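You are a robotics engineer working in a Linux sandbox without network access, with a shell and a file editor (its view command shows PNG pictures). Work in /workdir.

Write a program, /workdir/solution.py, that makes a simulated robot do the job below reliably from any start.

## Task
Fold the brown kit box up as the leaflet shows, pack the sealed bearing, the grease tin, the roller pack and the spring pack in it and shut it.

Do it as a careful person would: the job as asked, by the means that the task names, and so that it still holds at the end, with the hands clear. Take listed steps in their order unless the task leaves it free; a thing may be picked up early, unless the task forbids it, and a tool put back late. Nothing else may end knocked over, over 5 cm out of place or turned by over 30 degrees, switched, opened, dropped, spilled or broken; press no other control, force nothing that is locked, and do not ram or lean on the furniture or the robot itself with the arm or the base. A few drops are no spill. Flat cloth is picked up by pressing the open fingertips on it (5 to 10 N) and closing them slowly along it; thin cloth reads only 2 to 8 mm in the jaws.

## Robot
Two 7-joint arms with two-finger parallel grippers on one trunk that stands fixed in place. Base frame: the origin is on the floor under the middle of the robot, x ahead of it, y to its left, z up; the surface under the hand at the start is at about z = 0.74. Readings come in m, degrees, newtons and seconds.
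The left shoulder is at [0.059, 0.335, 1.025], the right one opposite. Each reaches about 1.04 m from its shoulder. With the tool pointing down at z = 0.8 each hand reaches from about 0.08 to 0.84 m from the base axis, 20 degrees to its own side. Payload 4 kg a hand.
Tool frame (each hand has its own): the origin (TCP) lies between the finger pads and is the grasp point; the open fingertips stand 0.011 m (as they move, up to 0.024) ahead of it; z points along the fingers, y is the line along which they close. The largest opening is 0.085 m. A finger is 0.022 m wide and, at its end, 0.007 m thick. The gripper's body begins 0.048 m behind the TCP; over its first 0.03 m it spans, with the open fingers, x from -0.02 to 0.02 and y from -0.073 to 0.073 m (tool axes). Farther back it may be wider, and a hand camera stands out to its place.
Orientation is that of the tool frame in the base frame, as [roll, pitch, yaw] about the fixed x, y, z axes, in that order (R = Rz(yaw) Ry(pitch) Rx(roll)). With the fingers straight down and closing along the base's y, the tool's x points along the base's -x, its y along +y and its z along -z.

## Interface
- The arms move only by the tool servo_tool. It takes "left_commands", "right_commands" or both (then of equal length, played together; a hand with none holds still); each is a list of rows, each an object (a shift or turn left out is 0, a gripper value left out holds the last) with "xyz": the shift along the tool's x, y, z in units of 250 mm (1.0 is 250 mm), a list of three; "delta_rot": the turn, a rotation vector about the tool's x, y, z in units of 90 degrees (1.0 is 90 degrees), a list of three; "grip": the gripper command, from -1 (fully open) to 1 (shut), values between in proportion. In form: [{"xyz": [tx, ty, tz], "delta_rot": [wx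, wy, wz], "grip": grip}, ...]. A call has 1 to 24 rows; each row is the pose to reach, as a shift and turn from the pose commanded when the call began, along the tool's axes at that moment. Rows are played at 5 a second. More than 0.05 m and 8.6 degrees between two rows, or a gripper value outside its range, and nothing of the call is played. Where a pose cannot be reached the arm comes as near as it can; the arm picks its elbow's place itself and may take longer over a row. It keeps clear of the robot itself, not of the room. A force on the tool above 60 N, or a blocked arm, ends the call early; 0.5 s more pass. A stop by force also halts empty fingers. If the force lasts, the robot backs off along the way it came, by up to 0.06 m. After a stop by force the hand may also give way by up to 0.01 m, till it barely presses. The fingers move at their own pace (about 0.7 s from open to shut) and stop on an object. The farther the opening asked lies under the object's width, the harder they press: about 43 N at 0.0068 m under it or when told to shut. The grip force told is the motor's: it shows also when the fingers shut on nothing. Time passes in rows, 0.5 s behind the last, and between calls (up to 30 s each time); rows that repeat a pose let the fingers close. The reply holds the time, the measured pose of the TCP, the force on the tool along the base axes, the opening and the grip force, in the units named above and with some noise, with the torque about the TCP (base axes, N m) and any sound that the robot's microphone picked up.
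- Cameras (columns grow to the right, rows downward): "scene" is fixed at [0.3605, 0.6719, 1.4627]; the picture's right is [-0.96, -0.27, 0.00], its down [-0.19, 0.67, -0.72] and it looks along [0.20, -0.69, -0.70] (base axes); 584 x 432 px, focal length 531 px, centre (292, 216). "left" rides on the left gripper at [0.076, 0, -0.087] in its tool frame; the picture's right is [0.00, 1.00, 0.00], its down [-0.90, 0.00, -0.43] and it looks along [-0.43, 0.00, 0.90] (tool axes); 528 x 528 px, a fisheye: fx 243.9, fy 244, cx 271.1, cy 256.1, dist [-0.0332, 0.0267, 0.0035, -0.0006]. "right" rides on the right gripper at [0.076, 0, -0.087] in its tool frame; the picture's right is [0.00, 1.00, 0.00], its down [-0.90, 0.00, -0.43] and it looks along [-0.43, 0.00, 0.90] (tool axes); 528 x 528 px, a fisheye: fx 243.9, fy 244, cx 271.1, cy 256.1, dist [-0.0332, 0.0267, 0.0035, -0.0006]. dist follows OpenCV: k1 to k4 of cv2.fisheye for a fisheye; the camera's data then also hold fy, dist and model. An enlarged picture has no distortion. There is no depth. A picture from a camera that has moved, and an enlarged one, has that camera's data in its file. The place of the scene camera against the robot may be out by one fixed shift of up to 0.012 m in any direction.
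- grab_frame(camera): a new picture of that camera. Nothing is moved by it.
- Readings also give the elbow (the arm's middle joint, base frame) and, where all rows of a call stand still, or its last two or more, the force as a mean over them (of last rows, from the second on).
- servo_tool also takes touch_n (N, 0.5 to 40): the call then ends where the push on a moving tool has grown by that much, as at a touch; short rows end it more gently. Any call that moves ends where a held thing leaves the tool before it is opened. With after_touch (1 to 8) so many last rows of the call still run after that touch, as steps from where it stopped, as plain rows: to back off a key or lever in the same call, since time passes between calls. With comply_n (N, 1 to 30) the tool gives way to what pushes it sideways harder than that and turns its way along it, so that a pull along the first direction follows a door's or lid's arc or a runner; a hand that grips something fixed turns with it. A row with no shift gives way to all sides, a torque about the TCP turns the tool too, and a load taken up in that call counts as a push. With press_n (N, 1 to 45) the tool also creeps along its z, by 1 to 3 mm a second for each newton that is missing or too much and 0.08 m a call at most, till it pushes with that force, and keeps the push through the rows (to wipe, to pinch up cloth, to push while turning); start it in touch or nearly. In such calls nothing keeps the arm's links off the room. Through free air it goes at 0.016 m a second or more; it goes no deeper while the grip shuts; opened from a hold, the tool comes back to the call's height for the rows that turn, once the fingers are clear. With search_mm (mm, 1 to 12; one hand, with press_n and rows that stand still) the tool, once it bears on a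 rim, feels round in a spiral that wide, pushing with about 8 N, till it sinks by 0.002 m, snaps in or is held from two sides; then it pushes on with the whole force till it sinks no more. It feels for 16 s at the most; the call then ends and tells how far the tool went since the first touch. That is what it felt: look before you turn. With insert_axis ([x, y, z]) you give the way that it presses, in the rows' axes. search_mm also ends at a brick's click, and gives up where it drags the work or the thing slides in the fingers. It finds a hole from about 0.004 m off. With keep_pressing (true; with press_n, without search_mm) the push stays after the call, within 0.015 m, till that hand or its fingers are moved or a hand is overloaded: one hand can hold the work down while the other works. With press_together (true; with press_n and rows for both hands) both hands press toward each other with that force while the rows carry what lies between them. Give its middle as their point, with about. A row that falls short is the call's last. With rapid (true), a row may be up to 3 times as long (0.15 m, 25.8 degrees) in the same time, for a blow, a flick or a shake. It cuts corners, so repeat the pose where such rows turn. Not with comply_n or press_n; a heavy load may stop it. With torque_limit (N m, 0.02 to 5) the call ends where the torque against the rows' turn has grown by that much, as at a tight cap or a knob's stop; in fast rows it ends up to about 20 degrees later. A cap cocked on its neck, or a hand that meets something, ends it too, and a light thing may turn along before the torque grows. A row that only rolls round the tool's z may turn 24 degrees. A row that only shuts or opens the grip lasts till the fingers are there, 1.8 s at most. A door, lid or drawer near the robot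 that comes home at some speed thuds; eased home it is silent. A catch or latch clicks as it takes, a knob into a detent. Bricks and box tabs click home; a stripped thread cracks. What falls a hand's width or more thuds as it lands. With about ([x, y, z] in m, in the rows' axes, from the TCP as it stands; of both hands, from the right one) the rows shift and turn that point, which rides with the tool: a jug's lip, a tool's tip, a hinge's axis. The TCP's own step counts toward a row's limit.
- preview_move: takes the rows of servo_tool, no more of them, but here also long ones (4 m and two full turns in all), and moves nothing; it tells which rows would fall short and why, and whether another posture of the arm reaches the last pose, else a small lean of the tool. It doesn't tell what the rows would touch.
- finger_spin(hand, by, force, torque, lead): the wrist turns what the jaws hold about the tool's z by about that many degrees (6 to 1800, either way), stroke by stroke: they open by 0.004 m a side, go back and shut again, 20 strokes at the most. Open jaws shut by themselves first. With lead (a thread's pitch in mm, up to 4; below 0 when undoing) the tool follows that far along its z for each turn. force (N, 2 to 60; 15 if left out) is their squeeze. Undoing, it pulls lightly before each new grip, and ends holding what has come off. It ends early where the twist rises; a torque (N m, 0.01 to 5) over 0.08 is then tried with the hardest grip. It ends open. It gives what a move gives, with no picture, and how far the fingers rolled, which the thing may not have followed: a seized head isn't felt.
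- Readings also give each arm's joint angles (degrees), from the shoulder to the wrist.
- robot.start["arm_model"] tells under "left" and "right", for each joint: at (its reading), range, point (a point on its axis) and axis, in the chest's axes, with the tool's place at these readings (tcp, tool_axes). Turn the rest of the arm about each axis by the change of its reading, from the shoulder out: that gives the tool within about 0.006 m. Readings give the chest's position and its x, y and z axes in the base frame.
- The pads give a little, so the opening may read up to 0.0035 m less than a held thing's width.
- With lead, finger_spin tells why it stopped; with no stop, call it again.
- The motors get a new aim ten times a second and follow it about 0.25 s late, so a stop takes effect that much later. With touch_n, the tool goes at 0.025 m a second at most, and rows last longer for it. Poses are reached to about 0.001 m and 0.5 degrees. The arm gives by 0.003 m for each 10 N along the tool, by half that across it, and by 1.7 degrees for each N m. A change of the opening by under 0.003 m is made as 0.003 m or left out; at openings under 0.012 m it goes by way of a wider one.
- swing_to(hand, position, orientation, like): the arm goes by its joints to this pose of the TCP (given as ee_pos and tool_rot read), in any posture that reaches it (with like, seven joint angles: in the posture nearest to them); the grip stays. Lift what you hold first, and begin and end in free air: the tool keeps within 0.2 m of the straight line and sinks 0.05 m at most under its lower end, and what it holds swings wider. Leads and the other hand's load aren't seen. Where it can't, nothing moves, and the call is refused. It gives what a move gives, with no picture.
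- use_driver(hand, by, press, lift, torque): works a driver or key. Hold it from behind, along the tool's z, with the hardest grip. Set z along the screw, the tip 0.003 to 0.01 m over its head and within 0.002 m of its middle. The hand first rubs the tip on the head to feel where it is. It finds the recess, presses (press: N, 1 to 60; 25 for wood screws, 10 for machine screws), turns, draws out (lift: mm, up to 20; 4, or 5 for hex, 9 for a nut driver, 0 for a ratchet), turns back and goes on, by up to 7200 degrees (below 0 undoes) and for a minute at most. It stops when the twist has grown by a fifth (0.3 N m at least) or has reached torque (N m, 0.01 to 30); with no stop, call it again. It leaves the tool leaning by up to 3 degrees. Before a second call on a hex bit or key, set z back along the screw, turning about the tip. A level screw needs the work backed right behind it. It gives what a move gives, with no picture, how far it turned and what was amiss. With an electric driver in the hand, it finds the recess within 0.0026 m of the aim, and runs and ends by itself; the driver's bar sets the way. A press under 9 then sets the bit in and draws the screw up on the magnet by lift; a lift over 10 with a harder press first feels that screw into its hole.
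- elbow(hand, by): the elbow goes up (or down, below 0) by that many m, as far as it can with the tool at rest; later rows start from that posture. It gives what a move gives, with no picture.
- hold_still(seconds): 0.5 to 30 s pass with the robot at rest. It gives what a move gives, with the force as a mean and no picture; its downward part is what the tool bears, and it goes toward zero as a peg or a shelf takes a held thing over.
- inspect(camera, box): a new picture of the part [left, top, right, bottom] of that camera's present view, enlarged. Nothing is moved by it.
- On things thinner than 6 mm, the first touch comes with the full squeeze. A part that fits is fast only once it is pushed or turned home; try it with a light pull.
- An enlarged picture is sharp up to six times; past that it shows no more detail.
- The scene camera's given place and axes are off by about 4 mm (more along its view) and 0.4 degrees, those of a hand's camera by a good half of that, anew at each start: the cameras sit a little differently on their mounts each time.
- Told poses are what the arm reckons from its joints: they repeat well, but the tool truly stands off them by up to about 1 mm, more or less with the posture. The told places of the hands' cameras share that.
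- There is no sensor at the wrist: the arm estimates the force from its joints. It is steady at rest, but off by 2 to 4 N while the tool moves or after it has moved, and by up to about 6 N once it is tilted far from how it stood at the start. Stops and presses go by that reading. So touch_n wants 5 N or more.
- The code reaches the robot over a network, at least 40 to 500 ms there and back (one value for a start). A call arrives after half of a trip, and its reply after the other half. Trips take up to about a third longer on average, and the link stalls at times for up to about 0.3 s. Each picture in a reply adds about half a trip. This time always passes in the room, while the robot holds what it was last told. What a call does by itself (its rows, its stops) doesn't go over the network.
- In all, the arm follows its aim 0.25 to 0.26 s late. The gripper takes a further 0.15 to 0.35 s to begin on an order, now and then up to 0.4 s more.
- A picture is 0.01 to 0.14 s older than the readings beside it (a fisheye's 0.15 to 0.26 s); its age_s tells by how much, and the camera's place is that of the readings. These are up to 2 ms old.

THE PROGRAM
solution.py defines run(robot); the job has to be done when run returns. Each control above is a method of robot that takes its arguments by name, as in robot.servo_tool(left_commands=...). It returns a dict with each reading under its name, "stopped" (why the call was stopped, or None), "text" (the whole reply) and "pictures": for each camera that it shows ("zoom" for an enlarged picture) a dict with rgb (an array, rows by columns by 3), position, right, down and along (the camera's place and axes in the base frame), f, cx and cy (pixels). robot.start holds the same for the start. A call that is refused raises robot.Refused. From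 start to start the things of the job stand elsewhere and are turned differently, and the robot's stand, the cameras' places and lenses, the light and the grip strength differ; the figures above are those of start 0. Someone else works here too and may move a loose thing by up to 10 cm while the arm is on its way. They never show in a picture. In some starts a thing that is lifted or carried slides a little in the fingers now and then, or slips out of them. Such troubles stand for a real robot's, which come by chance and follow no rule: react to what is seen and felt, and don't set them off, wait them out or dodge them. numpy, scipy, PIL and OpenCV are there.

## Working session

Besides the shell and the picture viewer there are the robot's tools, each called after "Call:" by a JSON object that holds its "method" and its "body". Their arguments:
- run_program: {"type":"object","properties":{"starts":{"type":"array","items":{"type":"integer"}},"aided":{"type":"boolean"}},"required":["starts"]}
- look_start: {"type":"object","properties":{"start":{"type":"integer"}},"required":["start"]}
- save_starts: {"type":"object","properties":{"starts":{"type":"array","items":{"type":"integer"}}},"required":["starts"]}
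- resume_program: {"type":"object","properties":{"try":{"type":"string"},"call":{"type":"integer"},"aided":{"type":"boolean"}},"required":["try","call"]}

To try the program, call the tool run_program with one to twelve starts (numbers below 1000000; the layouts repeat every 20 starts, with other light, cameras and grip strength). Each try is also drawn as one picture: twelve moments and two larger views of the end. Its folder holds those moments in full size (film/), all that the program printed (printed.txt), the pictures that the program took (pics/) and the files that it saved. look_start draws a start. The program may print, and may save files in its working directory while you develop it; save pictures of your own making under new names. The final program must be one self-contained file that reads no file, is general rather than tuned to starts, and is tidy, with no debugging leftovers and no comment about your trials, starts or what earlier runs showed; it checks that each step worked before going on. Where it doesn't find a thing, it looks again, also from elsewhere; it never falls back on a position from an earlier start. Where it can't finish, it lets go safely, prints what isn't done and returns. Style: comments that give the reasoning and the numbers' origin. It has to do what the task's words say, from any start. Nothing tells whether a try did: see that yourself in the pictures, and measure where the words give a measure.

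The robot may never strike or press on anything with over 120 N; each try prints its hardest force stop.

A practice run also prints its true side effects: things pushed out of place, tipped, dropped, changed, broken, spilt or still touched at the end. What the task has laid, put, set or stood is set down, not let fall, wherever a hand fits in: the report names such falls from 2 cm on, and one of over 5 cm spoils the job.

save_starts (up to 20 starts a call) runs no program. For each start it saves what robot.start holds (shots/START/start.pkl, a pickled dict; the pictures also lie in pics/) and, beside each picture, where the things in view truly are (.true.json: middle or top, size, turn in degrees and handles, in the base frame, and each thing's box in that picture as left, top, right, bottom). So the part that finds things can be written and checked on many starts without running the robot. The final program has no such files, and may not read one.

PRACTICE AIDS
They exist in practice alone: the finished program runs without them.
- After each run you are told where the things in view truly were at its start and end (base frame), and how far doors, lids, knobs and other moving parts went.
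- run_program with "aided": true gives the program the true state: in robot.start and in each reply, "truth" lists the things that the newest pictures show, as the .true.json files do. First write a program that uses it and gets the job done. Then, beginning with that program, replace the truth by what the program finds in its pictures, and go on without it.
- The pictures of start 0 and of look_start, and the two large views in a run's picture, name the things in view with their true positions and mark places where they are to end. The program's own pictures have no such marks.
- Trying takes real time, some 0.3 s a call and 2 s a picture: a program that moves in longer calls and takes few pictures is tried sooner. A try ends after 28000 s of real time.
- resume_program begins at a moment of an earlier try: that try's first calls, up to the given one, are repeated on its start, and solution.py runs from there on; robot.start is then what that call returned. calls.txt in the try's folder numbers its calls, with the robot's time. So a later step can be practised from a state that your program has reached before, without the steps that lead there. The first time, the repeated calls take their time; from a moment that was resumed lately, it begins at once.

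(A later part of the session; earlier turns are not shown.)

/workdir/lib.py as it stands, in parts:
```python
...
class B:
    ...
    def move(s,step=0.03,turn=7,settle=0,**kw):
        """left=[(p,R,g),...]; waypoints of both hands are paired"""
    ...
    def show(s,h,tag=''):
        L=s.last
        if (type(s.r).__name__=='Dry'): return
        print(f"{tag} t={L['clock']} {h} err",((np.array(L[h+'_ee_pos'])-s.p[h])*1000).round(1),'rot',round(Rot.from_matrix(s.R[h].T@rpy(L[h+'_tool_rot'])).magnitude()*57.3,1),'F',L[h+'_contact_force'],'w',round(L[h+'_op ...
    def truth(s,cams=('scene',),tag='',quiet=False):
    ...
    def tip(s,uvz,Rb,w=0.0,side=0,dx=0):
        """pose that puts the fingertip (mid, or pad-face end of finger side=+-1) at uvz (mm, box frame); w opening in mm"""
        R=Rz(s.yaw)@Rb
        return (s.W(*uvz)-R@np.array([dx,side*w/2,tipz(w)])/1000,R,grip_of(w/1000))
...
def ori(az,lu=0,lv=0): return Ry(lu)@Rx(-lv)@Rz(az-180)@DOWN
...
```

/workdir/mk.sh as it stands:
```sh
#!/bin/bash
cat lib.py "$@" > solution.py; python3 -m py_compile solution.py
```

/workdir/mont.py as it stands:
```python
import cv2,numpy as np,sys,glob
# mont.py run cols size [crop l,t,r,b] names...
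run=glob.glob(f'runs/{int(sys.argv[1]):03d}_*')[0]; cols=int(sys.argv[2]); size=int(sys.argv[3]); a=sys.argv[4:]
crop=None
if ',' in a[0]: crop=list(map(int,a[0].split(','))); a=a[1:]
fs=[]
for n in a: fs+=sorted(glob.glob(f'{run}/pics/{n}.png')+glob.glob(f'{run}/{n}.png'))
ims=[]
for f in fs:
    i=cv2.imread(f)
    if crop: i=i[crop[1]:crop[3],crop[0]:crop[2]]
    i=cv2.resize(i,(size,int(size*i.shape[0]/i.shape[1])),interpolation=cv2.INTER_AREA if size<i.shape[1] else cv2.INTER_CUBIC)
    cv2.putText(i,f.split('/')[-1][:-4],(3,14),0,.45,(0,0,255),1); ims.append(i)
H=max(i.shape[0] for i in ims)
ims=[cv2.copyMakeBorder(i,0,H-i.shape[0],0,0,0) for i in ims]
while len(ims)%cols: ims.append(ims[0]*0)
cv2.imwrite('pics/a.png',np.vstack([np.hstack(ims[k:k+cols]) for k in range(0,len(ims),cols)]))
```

Call:
{"method": "resume_program", "body": {"try": "024_start10", "call": 172, "aided": true}}

```text
start 10: the program ran to its end; ended at 273 s after 21 calls; force stops 0; side effects: kit box left back ear is still touched; kit box right back ear is still touched; picture: runs/025_start10/film.png
truly, at the start (base frame, m): brown kit box middle [0.488, 0.03, 0.741], turned -170.0 degrees; sealed bearing middle [0.623, 0.344, 0.749], turned -6.0 degrees; brown kit box inside top [0.489, 0.029, 0.743], turned -170.0 degrees; grease tin middle [0.513, 0.323, 0.75], turned -162.0 degrees; roller pack middle [0.538, -0.351, 0.751], turned 155.0 degrees; spring pack middle [0.738, -0.27, 0.751], turned -7.0 degrees; brown kit box inner wall middle [0.459, 0.194, 0.741], turned to 0.0 degrees (shut 90.0, open 0.0); brown kit box wall top middle [0.464, 0.167, 0.741], turned to -0.0 degrees (shut 90.0, open 0.0); brown kit box front wall middle [0.469, 0.14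, 0.741], turned to -0.0 degrees (shut 90.0, open 0.0); brown kit box left front ear middle [0.573, 0.16, 0.741], turned to -0.0 degrees (shut 90.0, open 0.0); brown kit box right front ear middle [0.364, 0.122, 0.741], turned to -0.0 degrees (shut 90.0, open 0.0); brown kit box right back ear middle [0.404, -0.097, 0.741], turned to 0.0 degrees (shut 90.0, open 0.0); brown kit box right lid wing middle [0.433, -0.204, 0.741], turned to 0.0 degrees (shut 90.0, open 0.0); brown kit box back wall middle [0.508, -0.079, 0.741], turned to -0.0 degrees (shut 90.0, open 0.0); brown kit box lid middle [0.527, -0.183, 0.741], turned to 0.0 degrees (shut 90.0, open 0.0); brown kit box left side middle [0.593, 0.049, 0.741], turned to 0.0 degrees (shut 90.0, open 0.0)
truly, at the end (base frame, m): brown kit box middle [0.488, 0.038, 0.741], turned -170.0 degrees; sealed bearing middle [0.623, 0.344, 0.749], turned -6.0 degrees; brown kit box inside top [0.489, 0.036, 0.743], turned -170.0 degrees; grease tin middle [0.513, 0.323, 0.75], turned -162.0 degrees; roller pack middle [0.538, -0.351, 0.751], turned 155.0 degrees; spring pack middle [0.738, -0.27, 0.751], turned -7.0 degrees; brown kit box back wall middle [0.508, -0.072, 0.741], turned to 0.1 degrees (shut 90.0, open 0.0); brown kit box left back ear middle [0.555, -0.035, 0.765], turned to 90.9 degrees (shut 90.0, open 0.0); brown kit box right back ear middle [0.451, -0.058, 0.765], turned to 81.3 degrees (shut 90.0, open 0.0); brown kit box wall top middle [0.474, 0.12, 0.792], turned to 70.2 degrees (shut 90.0, open 0.0); brown kit box inner wall middle [0.474, 0.116, 0.769], turned to 108.5 degrees (shut 90.0, open 0.0); brown kit box front wall middle [0.473, 0.123, 0.766], turned to 89.8 degrees (shut 90.0, open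 0.0); brown kit box left side middle [0.568, 0.052, 0.766], turned to 91.8 degrees (shut 90.0, open 0.0); brown kit box right side middle [0.409, 0.023, 0.766], turned to 91.8 degrees (shut 90.0, open 0.0); brown kit box lid middle [0.526, -0.176, 0.742], turned to -0.0 degrees (shut 90.0, open 0.0); brown kit box left lid wing middle [0.621, -0.163, 0.742], turned to 0.0 degrees (shut 90.0, open 0.0)
truly, parts that move: brown kit box inner wall turns from 90 (shut) to 0 (open) degrees: 0 at the start, 0 to 109.6 on the way, 108.5 at the end; brown kit box wall top turns from 90 (shut) to 0 (open) degrees: -0 at the start, -0 to 90.6 on the way, 70.2 at the end; brown kit box front wall turns from 90 (shut) to 0 (open) degrees: -0 at the start, -0 to 90.6 on the way, 89.8 at the end; brown kit box left front ear turns from 90 (shut) to 0 (open) degrees: -0 at the start, -0 to 91.8 on the way, 89.6 at the end; brown kit box right front ear turns from 90 (shut) to 0 (open) degrees: -0 at the start, -0 to 91.9 on the way, 89.6 at the end; brown kit box right back ear turns from 90 (shut) to 0 (open) degrees: 0 at the start, 0 to 91.6 on the way, 81.3 at the end; brown kit box right lid wing turns from 90 (shut) to 0 (open) degrees: 0 at the start, 0 to 0 on the way, 0 at the end; brown kit box back wall turns from 90 (shut) to 0 (open) degrees: -0 at the start, -0 to 0.8 on the way, 0.1 at the end
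  T  ([0.49, 0.029], 10.2, 0) F=88 I=71 Lf=90 Ls=92 Rf=90 Rs=92 T=88
  T  ([0.49, 0.029], 10.2, 0) F=88 I=69 Lf=90 Ls=92 Rf=90 Rs=92 T=89
(66, 9) t=258.1 left err [-0.2  0.1 -1.4] rot 0.1 F [3.4, -1.7, -0.5] w 23.5
3.0
  T  ([0.49, 0.029], 10.2, 0) F=89 I=73 Lf=90 Ls=92 Rf=90 Rs=92 T=89
(70, 10) t=259.6 left err [ 0.  -1.  -0.8] rot 0.1 F [2.5, -1.6, 0.0] w 21.6
12.5
  T  ([0.49, 0.03], 10.2, 0) F=89 I=78 Lf=90 Ls=92 Rf=90 Rs=92 T=86
(74, 11) t=261.5 left err [-0.5  0.3 -1.3] rot 0.4 F [1.8, 0.9, -0.1] w 17.6
11.1
  T  ([0.489, 0.032], 10.2, 0) F=89 I=93 Lf=90 Ls=92 Rf=90 Rs=92 T=77
(78, 11.5) t=263.4 left err [ 0.4 -0.7 -0.3] rot 0.6 F [2.1, -4.1, -1.6] w 15.2
15.8
  T  ([0.489, 0.034], 10.2, 1) F=89 I=100 Lf=90 Ls=92 Rf=90 Rs=92 T=72
(82, 11) t=264.9 left err [ 0.2 -1.  -0.8] rot 0.4 F [3.4, -4.0, -1.3] w 14.1
36.0
  T  ([0.489, 0.036], 10.2, 0) F=89 I=103 Lf=90 Ls=92 Rf=90 Rs=92 T=71
 t=267.2 left err [-0.1  1.3  1.4] rot 0.2 F [0.1, 1.9, 3.6] w 9.2
  T  ([0.488, 0.038], 9.9, 0) F=90 I=110 Lf=90 Ls=92 Rf=90 Rs=92 T=71
  T  ([0.488, 0.038], 9.9, 0) F=90 I=108 Lf=90 Ls=92 Rf=90 Rs=92 T=70
  T  ([0.488, 0.038], 9.9, 0) F=90 I=108 Lf=90 Ls=92 Rf=90 Rs=92 T=70
  T  ([0.488, 0.038], 9.9, 0) F=90 I=108 Lf=90 Ls=92 Rf=90 Rs=92 T=70
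```

```bash
cd /workdir && tail -1 runs/025_start10/calls.txt; grep -c TXT runs/025_start10/printed.txt; python3 mont.py 25 4 400 64,0,464,400 '*_left'; ls runs/025_start10/pics/*png | wc -l
cat > e1.py <<'E'
ONLY=("F","T","I","Lf","Rf","Ls","Rs")
def run(robot):
    b=B(robot); b.truth(['left'])
    b.move(right=[(b.p['right']+[0,0,0.06],b.R['right'])]); b.move(right=[b.tip((0,-140,130),ori(-90),85)]); b.truth(['right','left'])
    R=ori(0)
    b.move(left=[b.tip((0,80,80),R,0)],settle=2); print(b.last['text'],[k for k in b.last])
    for z in (54,50,46,42,38,34):
        b.move(left=[b.tip((0,80,z),R,0)],settle=2,step=0.005); b.show('left',f'{z}'); b.truth(['left'])
        if b.last['left_contact_force'][2]>36: break
    b.move(left=[b.tip((0,80,100),R,0)],settle=2); b.truth(['left'])
    b.move(left=[b.tip((0,0,130),ori(-90),60)],settle=2); b.truth(['left'])
E
./mk.sh tray.py e1.py
```

```text
193 272.9 s grab_frame
0
12
```

Call:
{"method": "resume_program", "body": {"try": "025_start10", "call": 193, "aided": true}}

```text
start 10: the program crashed; ended at 274 s after 2 calls; force stops 0; side effects: none; picture: runs/026_start10/film.png
truly, at the start (base frame, m): brown kit box middle [0.488, 0.03, 0.741], turned -170.0 degrees; sealed bearing middle [0.623, 0.344, 0.749], turned -6.0 degrees; brown kit box inside top [0.489, 0.029, 0.743], turned -170.0 degrees; grease tin middle [0.513, 0.323, 0.75], turned -162.0 degrees; roller pack middle [0.538, -0.351, 0.751], turned 155.0 degrees; spring pack middle [0.738, -0.27, 0.751], turned -7.0 degrees; brown kit box inner wall middle [0.459, 0.194, 0.741], turned to 0.0 degrees (shut 90.0, open 0.0); brown kit box wall top middle [0.464, 0.167, 0.741], turned to -0.0 degrees (shut 90.0, open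 0.0); brown kit box front wall middle [0.469, 0.14, 0.741], turned to -0.0 degrees (shut 90.0, open 0.0); brown kit box left front ear middle [0.573, 0.16, 0.741], turned to -0.0 degrees (shut 90.0, open 0.0); brown kit box right front ear middle [0.364, 0.122, 0.741], turned to -0.0 degrees (shut 90.0, open 0.0); brown kit box right back ear middle [0.404, -0.097, 0.741], turned to 0.0 degrees (shut 90.0, open 0.0); brown kit box right lid wing middle [0.433, -0.204, 0.741], turned to 0.0 degrees (shut 90.0, open 0.0); brown kit box back wall middle [0.508, -0.079, 0.741], turned to -0.0 degrees (shut 90.0, open 0.0); brown kit box lid middle [0.527, -0.183, 0.741], turned to 0.0 degrees (shut 90.0, open 0.0); brown kit box left side middle [0.593, 0.049, 0.741], turned to 0.0 degrees (shut 90.0, open 0.0)
truly, at the end (base frame, m): brown kit box middle [0.488, 0.038, 0.741], turned -170.0 degrees; sealed bearing middle [0.623, 0.344, 0.749], turned -6.0 degrees; brown kit box inside top [0.489, 0.036, 0.743], turned -170.0 degrees; grease tin middle [0.513, 0.323, 0.75], turned -162.0 degrees; roller pack middle [0.538, -0.351, 0.751], turned 155.0 degrees; spring pack middle [0.738, -0.27, 0.751], turned -7.0 degrees; brown kit box wall top middle [0.474, 0.12, 0.792], turned to 70.2 degrees (shut 90.0, open 0.0); brown kit box right back ear middle [0.451, -0.058, 0.765], turned to 80.6 degrees (shut 90.0, open 0.0); brown kit box left back ear middle [0.555, -0.035, 0.765], turned to 90.1 degrees (shut 90.0, open 0.0); brown kit box inner wall middle [0.474, 0.116, 0.769], turned to 108.5 degrees (shut 90.0, open 0.0); brown kit box back wall middle [0.508, -0.072, 0.742], turned to 0.0 degrees (shut 90.0, open 0.0); brown kit box front wall middle [0.473,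 0.123, 0.766], turned to 89.8 degrees (shut 90.0, open 0.0); brown kit box right side middle [0.409, 0.023, 0.766], turned to 91.8 degrees (shut 90.0, open 0.0); brown kit box left side middle [0.568, 0.052, 0.766], turned to 91.8 degrees (shut 90.0, open 0.0); brown kit box lid middle [0.526, -0.176, 0.742], turned to -0.0 degrees (shut 90.0, open 0.0); brown kit box right lid wing middle [0.432, -0.196, 0.742], turned to 0.0 degrees (shut 90.0, open 0.0)
truly, parts that move: brown kit box inner wall turns from 90 (shut) to 0 (open) degrees: 0 at the start, 0 to 109.6 on the way, 108.5 at the end; brown kit box wall top turns from 90 (shut) to 0 (open) degrees: -0 at the start, -0 to 89.1 on the way, 70.2 at the end; brown kit box front wall turns from 90 (shut) to 0 (open) degrees: -0 at the start, -0 to 90 on the way, 89.8 at the end; brown kit box left front ear turns from 90 (shut) to 0 (open) degrees: -0 at the start, -0 to -0 on the way, -0 at the end; brown kit box right front ear turns from 90 (shut) to 0 (open) degrees: -0 at the start, -0 to -0 on the way, -0 at the end; brown kit box right back ear turns from 90 (shut) to 0 (open) degrees: 0 at the start, 0 to 91.5 on the way, 80.6 at the end; brown kit box right lid wing turns from 90 (shut) to 0 (open) degrees: 0 at the start, 0 to 0 on the way, 0 at the end; brown kit box back wall turns from 90 (shut) to 0 (open) degrees: -0 at the start, -0 to 0.8 on the way, 0 at the end
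  T  ([0.488, 0.038], 9.9, 0) F=90 I=108 Ls=92 Rs=92 T=70
STOP stopped in row 2 (right hand): the held thing left the tool; the commanded pose is now the measured one
Traceback (most recent call last):
  File "solution.py", line 223, in run
    b.move(right=[(b.p['right']+[0,0,0.06],b.R['right'])]); b.move(right=[b.tip((0,-140,130),ori(-90),85)]); b.truth(['right','left'])
    ~~~~~~^^^^^^^^^^^^^^^^^^^^^^^^^^^^^^^^^^^^^^^^^^^^^^^^
  File "solution.py", line 63, in move
    if 'touch_n' not in kw: raise RuntimeError('stopped')
                            ^^^^^^^^^^^^^^^^^^^^^^^^^^^^^
RuntimeError: stopped
```

```bash
cd /workdir && python3 - <<'E'
s=open('lib.py').read()
s=s.replace("""                if 'touch_n' not in kw: raise RuntimeError('stopped')
                return False""","""                if 'left the tool' in s.last['stopped'] and not s.carry:
                    return s.move(step=step,turn=turn,settle=settle,**{h:[x for x in seq[h][max(i,0):] ][-1:] for h in W},**kw)
                if 'touch_n' not in kw: raise RuntimeError('stopped')
                return False""").replace("s.T={}","s.T={}; s.carry=False")
open('lib.py','w').write(s)
E
sed -i "s/b.move(right=\[(b.p\['right'\]+\[0,0,0.06\],b.R\['right'\])\]);/b.move(right=[(b.p['right']+[0,0,0.004],b.R['right'],-1)],settle=2); b.move(right=[(b.p['right']+[0,0,0.06],b.R['right'])]);/" e1.py; ./mk.sh tray.py e1.py
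```

```text
(no output)
```

Call:
{"method": "resume_program", "body": {"try": "025_start10", "call": 193, "aided": true}}

```text
start 10: the program crashed; ended at 291 s after 21 calls; force stops 0; side effects: none; picture: runs/027_start10/film.png
truly, at the start (base frame, m): brown kit box middle [0.488, 0.03, 0.741], turned -170.0 degrees; sealed bearing middle [0.623, 0.344, 0.749], turned -6.0 degrees; brown kit box inside top [0.489, 0.029, 0.743], turned -170.0 degrees; grease tin middle [0.513, 0.323, 0.75], turned -162.0 degrees; roller pack middle [0.538, -0.351, 0.751], turned 155.0 degrees; spring pack middle [0.738, -0.27, 0.751], turned -7.0 degrees; brown kit box inner wall middle [0.459, 0.194, 0.741], turned to 0.0 degrees (shut 90.0, open 0.0); brown kit box wall top middle [0.464, 0.167, 0.741], turned to -0.0 degrees (shut 90.0, open 0.0); brown kit box front wall middle [0.469, 0.14, 0.741], turned to -0.0 degrees (shut 90.0, open 0.0); brown kit box left front ear middle [0.573, 0.16, 0.741], turned to -0.0 degrees (shut 90.0, open 0.0); brown kit box right front ear middle [0.364, 0.122, 0.741], turned to -0.0 degrees (shut 90.0, open 0.0); brown kit box right back ear middle [0.404, -0.097, 0.741], turned to 0.0 degrees (shut 90.0, open 0.0); brown kit box right lid wing middle [0.433, -0.204, 0.741], turned to 0.0 degrees (shut 90.0, open 0.0); brown kit box back wall middle [0.508, -0.079, 0.741], turned to -0.0 degrees (shut 90.0, open 0.0); brown kit box lid middle [0.527, -0.183, 0.741], turned to 0.0 degrees (shut 90.0, open 0.0); brown kit box left side middle [0.593, 0.049, 0.741], turned to 0.0 degrees (shut 90.0, open 0.0)
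truly, at the end (base frame, m): brown kit box middle [0.488, 0.038, 0.742], turned -170.0 degrees; sealed bearing middle [0.623, 0.344, 0.749], turned -6.0 degrees; brown kit box inside top [0.488, 0.036, 0.743], turned -170.0 degrees; grease tin middle [0.513, 0.323, 0.75], turned -162.0 degrees; roller pack middle [0.538, -0.351, 0.751], turned 155.0 degrees; spring pack middle [0.738, -0.27, 0.751], turned -7.0 degrees; brown kit box wall top middle [0.474, 0.12, 0.79], turned to 92.6 degrees (shut 90.0, open 0.0); brown kit box inner wall middle [0.474, 0.116, 0.766], turned to 86.6 degrees (shut 90.0, open 0.0); brown kit box front wall middle [0.473, 0.123, 0.766], turned to 89.4 degrees (shut 90.0, open 0.0); brown kit box left front ear middle [0.525, 0.129, 0.766], turned to 89.6 degrees (shut 90.0, open 0.0); brown kit box right front ear middle [0.422, 0.111, 0.766], turned to 89.6 degrees (shut 90.0, open 0.0); brown kit box right back ear middle [0.449, -0.059, 0.766], turned to 79.0 degrees (shut 90.0, open 0.0); brown kit box left back ear middle [0.556, -0.035, 0.766], turned to 90.2 degrees (shut 90.0, open 0.0); brown kit box back wall middle [0.507, -0.072, 0.742], turned to -0.2 degrees (shut 90.0, open 0.0); brown kit box left side middle [0.569, 0.052, 0.766], turned to 89.6 degrees (shut 90.0, open 0.0); brown kit box right side middle [0.408, 0.024, 0.766], turned to 89.6 degrees (shut 90.0, open 0.0)
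truly, parts that move: brown kit box inner wall turns from 90 (shut) to 0 (open) degrees: 0 at the start, 0 to 108.5 on the way, 86.6 at the end; brown kit box wall top turns from 90 (shut) to 0 (open) degrees: -0 at the start, -0 to 92.6 on the way, 92.6 at the end; brown kit box front wall turns from 90 (shut) to 0 (open) degrees: -0 at the start, -0 to 90.6 on the way, 89.4 at the end; brown kit box left front ear turns from 90 (shut) to 0 (open) degrees: -0 at the start, -0 to 89.6 on the way, 89.6 at the end; brown kit box right front ear turns from 90 (shut) to 0 (open) degrees: -0 at the start, -0 to 89.6 on the way, 89.6 at the end; brown kit box right back ear turns from 90 (shut) to 0 (open) degrees: 0 at the start, 0 to 81.3 on the way, 79 at the end; brown kit box right lid wing turns from 90 (shut) to 0 (open) degrees: 0 at the start, 0 to 0 on the way, 0 at the end; brown kit box back wall turns from 90 (shut) to 0 (open) degrees: -0 at the start, -0.2 to 0.1 on the way, -0.2 at the end
, 1.3701]
right_ee_pos: [0.5114, -0.0999, 0.8788]
right_tool_rot: [179.7, -0.4, -80.4]
right_contact_force: [0.1, 1.6, -0.1]
right_mean force: [0.18, 1.46, -0.09]
right_moment: [-0.23, 0.23, -0.21]
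right_opening: 0.0851
right_grip_force: 0.0
right_joint angles: [48.1, 39.2, 35.1, 88.9, -24.5, 60.1, -87.0]
right_elbow: [0.2439, -0.1339, 1.3481]
left joints allow a turn about the tool's z of: [270.0, -190.0]
chest position: [-0.0002, 0.0001, 1.0247]
chest axes: [[1.0, 0.0, 0.0], [0.0, 1.0, 0.0], [0.0, 0.0, 1.0]] ['stopped', 'text', 'clock', 'left_ee_pos', 'left_tool_rot', 'left_contact_force', 'left_mean force', 'left_moment', 'left_opening', 'left_grip_force', 'left_joint angles', 'left_elbow', 'right_ee_pos', 'right_tool_rot', 'right_contact_force', 'right_mean force', 'right_moment', 'right_opening', 'right_grip_force', 'right_joint angles', 'right_elbow', "left joints allow a turn about the tool's z of", 'chest position', 'chest axes', 'truth', 'pictures']
54 t=281.6 left err [0.5 0.2 0.1] rot 0.3 F [1.9, 0.4, -0.3] w 0.0
  T  ([0.488, 0.038], 9.9, 0) F=90 I=108 Ls=92 Rs=91 T=70
50 t=283.1 left err [ 0.4 -0.2  2.6] rot 0.3 F [0.2, 0.9, 4.7] w 0.0
  T  ([0.488, 0.038], 9.9, 0) F=90 I=99 Ls=89 Rs=89 T=80
   TXT ['heard: click, click']
46 t=284.5 left err [ 0.6 -1.1  6.6] rot 0.2 F [-1.3, 1.1, 10.8] w 0.0
  T  ([0.488, 0.038], 9.9, 0) F=90 I=99 Ls=89 Rs=89 T=80
42 t=286.0 left err [ 0.7 -1.3 10.2] rot 0.2 F [-2.5, 1.9, 17.9] w 0.0
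  T  ([0.488, 0.038], 9.9, 0) F=90 I=96 Ls=89 Rs=89 T=83
38 t=287.4 left err [ 0.9 -1.4 13.3] rot 0.3 F [-4.4, 2.9, 25.0] w 0.0
  T  ([0.488, 0.038], 9.9, 0) F=91 I=90 Ls=89 Rs=89 T=90
34 t=288.9 left err [ 0.9 -1.5 16.9] rot 0.3 F [-6.1, 4.1, 31.6] w 0.0
  T  ([0.488, 0.038], 9.9, 0) F=91 I=87 Ls=90 Rs=90 T=92
  T  ([0.488, 0.038], 9.9, 0) F=89 I=87 Ls=90 Rs=90 T=93
  GAP -36 ['<module>:74', 'run:232']
Traceback (most recent call last):
  File "solution.py", line 232, in run
    b.move(left=[b.tip((0,0,130),ori(-90),60)],settle=2); b.truth(['left'])
    ~~~~~~^^^^^^^^^^^^^^^^^^^^^^^^^^^^^^^^^^^^^^^^^^^^^^
  File "solution.py", line 48, in move
    if G<-0.004 and not (type(s.r).__name__=='Dry'): raise RuntimeError('gap')
                                                     ^^^^^^^^^^^^^^^^^^^^^^^^^
RuntimeError: gap
```

```bash
cd /workdir; ls; echo ------; cat lib.py; echo ------; cat tray.py; echo -----; cat e1.py
```

```text
__pycache__
dry.py
e1.py
hm.py
lib.py
mk.sh
mont.py
pics
rect.py
runs
shots
solution.py
start0
tab.py
tab2.py
top.py
tray.py
true_poses.json
------
import numpy as np, cv2, math, time
from scipy.spatial.transform import Rotation as Rot
np.set_printoptions(precision=4,suppress=True,linewidth=160)
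def rpy(r): return Rot.from_euler('xyz', r, degrees=True).as_matrix()
DOWN=np.array([[-1.,0,0],[0,1,0],[0,0,-1]])
def Rz(d): return Rot.from_euler('z',d,degrees=True).as_matrix()
def Ry(d): return Rot.from_euler('y',d,degrees=True).as_matrix()
def Rx(d): return Rot.from_euler('x',d,degrees=True).as_matrix()
HANDS=('left','right'); ONLY=None
def grip_of(w): return float(np.clip(1-2*w/0.085,-1,1))
class B:
    def __init__(s,robot):
        s.r=robot; s.last=robot.start; s.p={}; s.R={}; s.g={}
        for h in HANDS:
            s.sync(h); s.g[h]=grip_of(s.last[h+'_opening'])
        s.T={}; s.carry=False
    def sync(s,h):
        s.p[h]=np.array(s.last[h+'_ee_pos']); s.R[h]=rpy(s.last[h+'_tool_rot'])
    def swing(s,h,p,R,like=None):
        kw={} if like is None else dict(like=list(map(float,like)))
        s.last=s.r.swing_to(hand=h,position=list(map(float,p)),orientation=list(Rot.from_matrix(R).as_euler('xyz',degrees=True)),**kw)
        s.p[h]=np.array(p,float); s.R[h]=R
        s.show(h,'swing')
    def move(s,step=0.03,turn=7,settle=0,**kw):
        """left=[(p,R,g),...]; waypoints of both hands are paired"""
        W={h:kw.pop(h) for h in HANDS if h in kw}
        n=max(len(w) for w in W.values())
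        seq={h:[] for h in W}; cur={h:(s.p[h],s.R[h],s.g[h]) for h in W}
        for i in range(n):
            tgt={}
            for h in W:
                w=W[h][min(i,len(W[h])-1)]
                tgt[h]=(np.array(w[0],float),w[1],cur[h][2] if len(w)<3 or w[2] is None else w[2])
            k=1
            for h in W:
                k=max(k,int(np.ceil(max(np.linalg.norm(tgt[h][0]-cur[h][0])/step,Rot.from_matrix(cur[h][1].T@tgt[h][1]).magnitude()*57.3/turn)-1e-6)))
            for h in W:
                w=Rot.from_matrix(cur[h][1].T@tgt[h][1]).as_rotvec()
                for j in range(1,k+1):
                    f=j/k
                    seq[h].append((cur[h][0]+(tgt[h][0]-cur[h][0])*f,cur[h][1]@Rot.from_rotvec(w*f).as_matrix(),cur[h][2]+(tgt[h][2]-cur[h][2])*f))
                cur[h]=tgt[h]
        for h in W: seq[h]+=[seq[h][-1]]*settle
        N=len(next(iter(seq.values()))); i=0
        G=min(gap(*[seq[h][k] if h in W else (s.p[h],s.R[h],s.g[h]) for h in HANDS]) for k in range(N))
        if G<0.012:
            import traceback; print('  GAP %.0f'%(G*1000),[f'{f.name}:{f.lineno}' for f in traceback.extract_stack()[-3:-1]])
            if G<-0.004 and not (type(s.r).__name__=='Dry'): raise RuntimeError('gap')
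        while i<N:
            j=i; rows={h:[] for h in W}
            while j<N and j-i<24 and all(Rot.from_matrix(s.R[h].T@seq[h][j][1]).magnitude()<2.8 for h in W):
                for h in W:
                    p,R,g=seq[h][j]
                    row=dict(xyz=list(s.R[h].T@(p-s.p[h])/0.25),delta_rot=list(Rot.from_matrix(s.R[h].T@R).as_rotvec(degrees=True)/90))
                    if abs(g-s.g[h])>1e-9: row['grip']=float(np.clip(g,-1,1))
                    rows[h].append(row)
                j+=1
            s.last=s.r.servo_tool(**{h+'_commands':rows[h] for h in W},**kw)
            for h in W: s.p[h],s.R[h],s.g[h]=seq[h][j-1]
            if s.last['stopped']:
                print('STOP',s.last['stopped'])
                for h in W: s.sync(h)
                if 'left the tool' in s.last['stopped'] and not s.carry:
                    return s.move(step=step,turn=turn,settle=settle,**{h:[x for x in seq[h][max(i,0):] ][-1:] for h in W},**kw)
                if 'touch_n' not in kw: raise RuntimeError('stopped')
                return False
            extra=[l for l in s.last['text'].split('\n') if l and not l.startswith(('stops so','left_','right_','chest','clock','left joints','right joints','truth'))]
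            if extra: print('   TXT',extra)
            i=j
        return True
    def show(s,h,tag=''):
        L=s.last
        if (type(s.r).__name__=='Dry'): return
        print(f"{tag} t={L['clock']} {h} err",((np.array(L[h+'_ee_pos'])-s.p[h])*1000).round(1),'rot',round(Rot.from_matrix(s.R[h].T@rpy(L[h+'_tool_rot'])).magnitude()*57.3,1),'F',L[h+'_contact_force'],'w',round(L[h+'_opening']*1000,1),*(['q',np.round(L[h+'_joint angles']).astype(int)] if tag in('swing','q') else []))
    def truth(s,cams=('scene',),tag='',quiet=False):
        T={}
        for c in cams:
            r=s.r.grab_frame(camera=c) if isinstance(c,str) else s.r.inspect(camera=c[0],box=c[1])
            for t in r['truth'] if isinstance(r['truth'],list) else r['truth']['things']: T[t['name'].replace('brown kit box ','')]=t
        s.T.update(T); s.keep(T)
        if not quiet and not (type(s.r).__name__=='Dry'):
            b=T.get('brown kit box')
            print('  T',tag,(b['centre'][:2],round(s.yaw,1),b['tilt']) if b else None,' '.join(f"{SHORT.get(n,n)}={t['now']:.0f}" for n,t in sorted(T.items()) if 'now' in t and abs(t['now'])>1.5 and (ONLY is None or SHORT.get(n,n) in ONLY)))
        return T
    def keep(s,T):
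        if 'brown kit box' in T:
            b=T['brown kit box']; s.c=np.array([b['centre'][0],b['centre'][1],0.74]); s.yaw=(b['yaw']%360)-180
            for n in ('front wall','back wall'):
                if n in T:
                    a=np.array(T[n]['axis'])*(1 if n[0]=='f' else -1); s.yaw=(s.yaw+math.degrees(math.atan2(a[1],a[0])))/2; break
    def W(s,u,v,z): return s.c+Rz(s.yaw)@np.array([u,v,z])/1000
    def tip(s,uvz,Rb,w=0.0,side=0,dx=0):
        """pose that puts the fingertip (mid, or pad-face end of finger side=+-1) at uvz (mm, box frame); w opening in mm"""
        R=Rz(s.yaw)@Rb
        return (s.W(*uvz)-R@np.array([dx,side*w/2,tipz(w)])/1000,R,grip_of(w/1000))
def tipz(w):
    return 11+ (math.sqrt(57.15**2-(w/2-5.3)**2)-math.sqrt(57.15**2-(42.5-5.3)**2))*0.95
SHORT={'left side':'Ls','right side':'Rs','left front ear':'Lf','right front ear':'Rf','left back ear':'Lb','right back ear':'Rb','front wall':'F','wall top':'T','inner wall':'I','back wall':'B','lid':'lid','lid flap':'flap','left lid wing':'Lw','right lid wing':'Rw'}
def hold(b,h,uvz,Rb,F,w=0.0,side=0,n=3):
    """press the fingertip down at uvz until the force on the tool is F (box axes)"""
    u,v,z=uvz
    b.move(**{h:[b.tip((u,v,z+10),Rb,w,side)]},settle=0)
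    b.move(**{h:[b.tip((u,v,z-3),Rb,w,side)]},settle=2,step=0.005)
    Fw=Rz(b.yaw)@np.array(F,float)
    for i in range(n):
        e=np.array(b.last[h+'_contact_force'])-Fw
        b.move(**{h:[(b.p[h]+e/2500,b.R[h])]},settle=2,step=0.005)
    b.show(h,'hold')
def ori(az,lu=0,lv=0): return Ry(lu)@Rx(-lv)@Rz(az-180)@DOWN
def sind(a): return math.sin(math.radians(a))
def cosd(a): return math.cos(math.radians(a))
def press(b,h,uv,Rb,F,z=3,n=2):
    """closed fingertip presses at uv with force F (box axes)"""
    u,v=uv
    lift=7*abs(Rb[2,1])+11*abs(Rb[2,0])
    b.move(**{h:[b.tip((u,v,z+lift+6),Rb)]},settle=2)
    tare=np.array(b.last[h+'_contact_force'])
    b.move(**{h:[b.tip((u,v,z+lift-F[2]/4),Rb)]},settle=2,step=0.005)
    Fw=Rz(b.yaw)@np.array(F,float)
    for i in range(n):
        e=np.array(b.last[h+'_contact_force'])-tare-Fw
        b.move(**{h:[(b.p[h]+e/1800,b.R[h])]},settle=2,step=0.005)
    b.show(h,'press')
def rise(b,h,z):
    p=b.p[h].copy(); p[2]=0.74+z/1000
    return (p,b.R[h])
def hand_spheres(w):
    t=tipz(w); S=[]
    for s in (1,-1):
        y=w/2
        S+=[(x,s*(y+3.5),t-z,7) for x in(-5,5) for z in (5,16,28)]
        S+=[(0,s*(y+11),t-42,15),(0,s*(y*.75+24),t-62,16),(0,s*(y*.35+42),-65,17),(0,s*(46+y*.35),-80,15)]
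    S+=[(0,0,-80,34),(0,0,-105,39),(0,0,-135,40)]+[(0,0,z,42) for z in (-165,-195,-225,-255,-285)]+[(0,0,-309,52)]
    S+=[(82,0,-100,27),(55,0,-122,18),(-42,0,-112,26)]+[(56,y,-157,25) for y in (-26,0,26)]
    return np.array(S,float)/1000
def world_spheres(p,R,g):
    S=hand_spheres((1-g)*42.5); return S[:,:3]@R.T+p,S[:,3]
def gap(a,c):
    A,ra=world_spheres(*a);C,rc=world_spheres(*c)
    return (np.linalg.norm(A[:,None]-C[None],axis=2)-ra[:,None]-rc[None]).min()
------
def ready(b):
    b.swing('left',b.W(-20,120,240),Rz(b.yaw)@ori(90),[20,25,0,105,0,45,-108])
    b.swing('right',b.W(0,-150,240),Rz(b.yaw)@ori(0),[15,25,0,105,0,45,15])
def side(b,s):
    Rh=ori(0,-s*10,-35)
    Rl=ori(90,s*3)
    b.move(left=[b.tip((s*137,120,120),Rl,85,s)],right=[b.tip((-s*40,-70,110),Rh)],step=0.045)
    b.move(left=[b.tip((s*137,0,60),Rl,85,s)],right=[b.tip((-s*40,0,50),Rh)],step=0.045)
    press(b,'right',(-s*40,0),Rh,(-s*4,0,24))
    b.move(left=[b.tip((s*137,0,6),Rl,85,s)])
    b.move(left=[b.tip((s*137,0,-2),Rl,85,s),b.tip((s*121,0,-3),Rl,85,s)],settle=1,step=0.005); b.show('left','pre')
    arc=[b.tip((s*(81.5+r*cosd(a)),0,-1+r*sind(a)),Rl,85,s) for a,r in ((10,40),(20,40),(30,40.5),(45,41.5),(58,42.5),(70,43.5))]
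    b.move(left=arc,step=0.005); b.show('left','lift')
    b.move(left=[b.tip((s*135,0,43),Rl,85,s),b.tip((s*135,0,60),Rl,85,s)],step=0.02)
    b.move(left=[b.tip((s*140,0,60),Rl,0)],settle=1)
    b.truth(['left'])
    b.move(left=[b.tip((s*137,0,15),Rl,0)])
    A=lambda a,r=37: b.tip((s*(81.5+r*cosd(a)+7+1.5*sind(a)),0,1.5+r*sind(a)-1.5*cosd(a)),Rl)
    b.move(left=[A(35,40),A(55,39),A(70,38),A(90),A(110),A(128),A(145),A(160),A(177)],step=0.007,settle=1); b.show('left','over'); b.truth(['left'])
    b.move(left=[A(150),A(128),A(110),A(90),b.tip((s*105,0,42),Rl),b.tip((s*105,0,90),Rl)],step=0.015); b.truth(['left'])
    b.move(left=[b.tip((s*105,120,120),Rl)],right=[b.tip((-s*40,-70,110),Rh)],step=0.045)
def ear(b,h,s,e):
    """s=+1 far, e=+1 front"""
    R=ori(90*e); w=44; z=26; inner=-s*e
    P=lambda i,o,w=w,z=z: b.tip((s*(81.5-i),e*(83+o),z),R,w,inner)   # pad face of inner finger: i inward of the hinge, o beyond it
    b.move(**{h:[P(-42,14,z=85),P(-42,14)]})
    b.move(**{h:[P(-25,30),P(-6,40),P(14,36),P(27,20),P(29,0),P(22,-18)]},step=0.01); b.truth([h])
    b.move(**{h:[P(17,-21,30),P(12,-22,19),P(7.5,-22,9)]},step=0.004,settle=2); b.show(h,'pinch'); b.truth([h])
    b.move(**{h:[P(22,-16,40),P(29,2,44),P(27,22,44),P(27,22,44,85)]},step=0.015); b.truth([h])
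def ears(b,e):
    h,o=('left','right') if e>0 else ('right','left')
    Rh=ori(0,0,-e*20)
    b.move(**{h:[b.tip((-80,e*140,130),ori(90*e),52)],o:[b.tip((0,-e*100,130),Rh)]},step=0.045)
    b.move(**{o:[b.tip((0,-e*50,80),Rh)]})
    press(b,o,(0,-e*50),Rh,(0,0,20),n=1)
    for s in (-1,1): ear(b,h,s,e)
    b.move(**{h:[b.tip((0,e*140,130),ori(90*e),52)],o:[b.tip((0,-e*60,90),Rh)]},step=0.045)
    b.move(**{o:[b.tip((0,-e*110,130),Rh)]},step=0.045)
def span(b,pi,po):
    """pad-face ends of the inner and outer finger at (v,z)"""
    d=np.array(po,float)-pi; w=np.hypot(*d); lean=math.degrees(math.atan2(-d[1],d[0]))
    return b.tip((0,po[0],po[1]),ori(0,0,lean),min(w,85),-1)
def tipmeas(b,h,w,side):
    L=b.last; p=np.array(L[h+'_ee_pos'])+rpy(L[h+'_tool_rot'])@np.array([0,side*w/2,tipz(w)])/1000
    return Rz(-b.yaw)@(p-b.c)*1000
def front_lift(b):
    Rh=ori(0,0,-25); Rl=ori(0,0,3)   # tool y=-v: outer finger is side -1
    b.move(left=[b.tip((0,196,110),Rl,85,-1)],right=[b.tip((0,-30,90),Rh)],step=0.045)
    press(b,'right',(0,-30),Rh,(0,3,24))
    L=lambda v,z: b.tip((0,v,z),Rl,85,-1)
    b.move(left=[L(196,6)])
    b.move(left=[L(196,-1),L(180,-1.5)],settle=2,step=0.005); b.show('left','pre')
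    e=tipmeas(b,'left',85,-1); print('edge',e); d=e[1]-188.5
    b.move(left=[L(v+d,z) for v,z in ((180,8),(178,16),(174,24),(168,34))],step=0.005); b.show('left','top'); b.truth(['left'])
    b.move(left=[L(v+d,z) for v,z in ((174,26),(180,18),(184,14),(192,14),(200,14))],step=0.004); b.truth(['left'])
def front_up(b):
    O=lambda v,z,l: b.tip((0,v,z),ori(0,0,l),34,-1)
    b.move(left=[O(200,14,30)],settle=1); b.move(left=[O(198,3.5,30),O(181,3.5,30)],step=0.008); b.show('left','scoop'); b.truth(['left'])
    for a,l in ((10,30),(20,28),(35,25),(50,20),(70,15),(88,10)):
        b.move(left=[O(86.5+89*cosd(a),1.5+89*sind(a),l)],step=0.01); b.show('left',f'{a}'); b.truth(['left'])
    for v,z in ((72,87),(60,78),(54,70)):
        b.move(left=[O(v,z,5)],step=0.008); b.show('left',f'{v},{z}'); b.truth(['left'])
    b.move(left=[O(62,80,5),O(80,88,5),O(110,86,5),O(140,78,5),O(155,74,5),O(155,125,5)],step=0.012); b.truth(['left'])
def hold_sides(b):
    Rn=ori(-90)
    b.move(right=[b.tip((0,-35,90),ori(0,0,-25))]); b.move(right=[b.tip((0,-84,90),Rn,85)])
    b.move(right=[b.tip((0,-84,z),Rn,w) for z,w in ((58,85),(44,85),(38,78),(33,72))],step=0.006,settle=2); b.show('right','hold'); b.truth(['right'])
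def front_roll(b):
    b.move(left=[span(b,(130,130),(165,60))]); b.move(left=[span(b,(115,110),(145,32))]); b.truth(['left'])
    for pi,po in (((63,106),(87,36)),((62,80),(87,34)),((56,68),(87,33)),((52,56),(87,32)),((52,45),(87,30)),((55,36),(87,27)),((61,28),(87,24)),((68,23),(87,21)),((75,20),(87,19)),((81,18),(86,18))):
        b.move(left=[span(b,pi,po)],step=0.008,settle=2); b.show('left',f'{pi}'); b.truth(['left'])
        if b.last['left_contact_force'][2]>30 or b.last['left_opening']*1000>np.hypot(pi[0]-po[0],pi[1]-po[1])+15: return
    b.move(left=[span(b,(68,18),(98,18))],settle=3); b.truth(['left'])
def front_over(b):
    R=ori(0,0,10)
    C=lambda v,z: b.tip((0,v,z),R,0)
    b.move(left=[C(165,125)],settle=2); b.move(left=[C(165,62)])
    for v,z in ((130,76),(100,84),(75,84),(58,72),(50,56),(48,44),(50,34),(55,26)):
        b.move(left=[C(v,z)],step=0.008); b.show('left',f'{v},{z}'); b.truth(['left'])
        if b.last['left_contact_force'][2]>25: break
    b.move(left=[C(48,46),C(52,60),C(66,74),C(90,82),C(120,82),C(135,82),C(135,125)],step=0.012); b.truth(['left'])
-----
ONLY=("F","T","I","Lf","Rf","Ls","Rs")
def run(robot):
    b=B(robot); b.truth(['left'])
    b.move(right=[(b.p['right']+[0,0,0.004],b.R['right'],-1)],settle=2); b.move(right=[(b.p['right']+[0,0,0.06],b.R['right'])]); b.move(right=[b.tip((0,-140,130),ori(-90),85)]); b.truth(['right','left'])
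    R=ori(0)
    b.move(left=[b.tip((0,80,80),R,0)],settle=2); print(b.last['text'],[k for k in b.last])
    for z in (54,50,46,42,38,34):
        b.move(left=[b.tip((0,80,z),R,0)],settle=2,step=0.005); b.show('left',f'{z}'); b.truth(['left'])
        if b.last['left_contact_force'][2]>36: break
    b.move(left=[b.tip((0,80,100),R,0)],settle=2); b.truth(['left'])
    b.move(left=[b.tip((0,0,130),ori(-90),60)],settle=2); b.truth(['left'])
```

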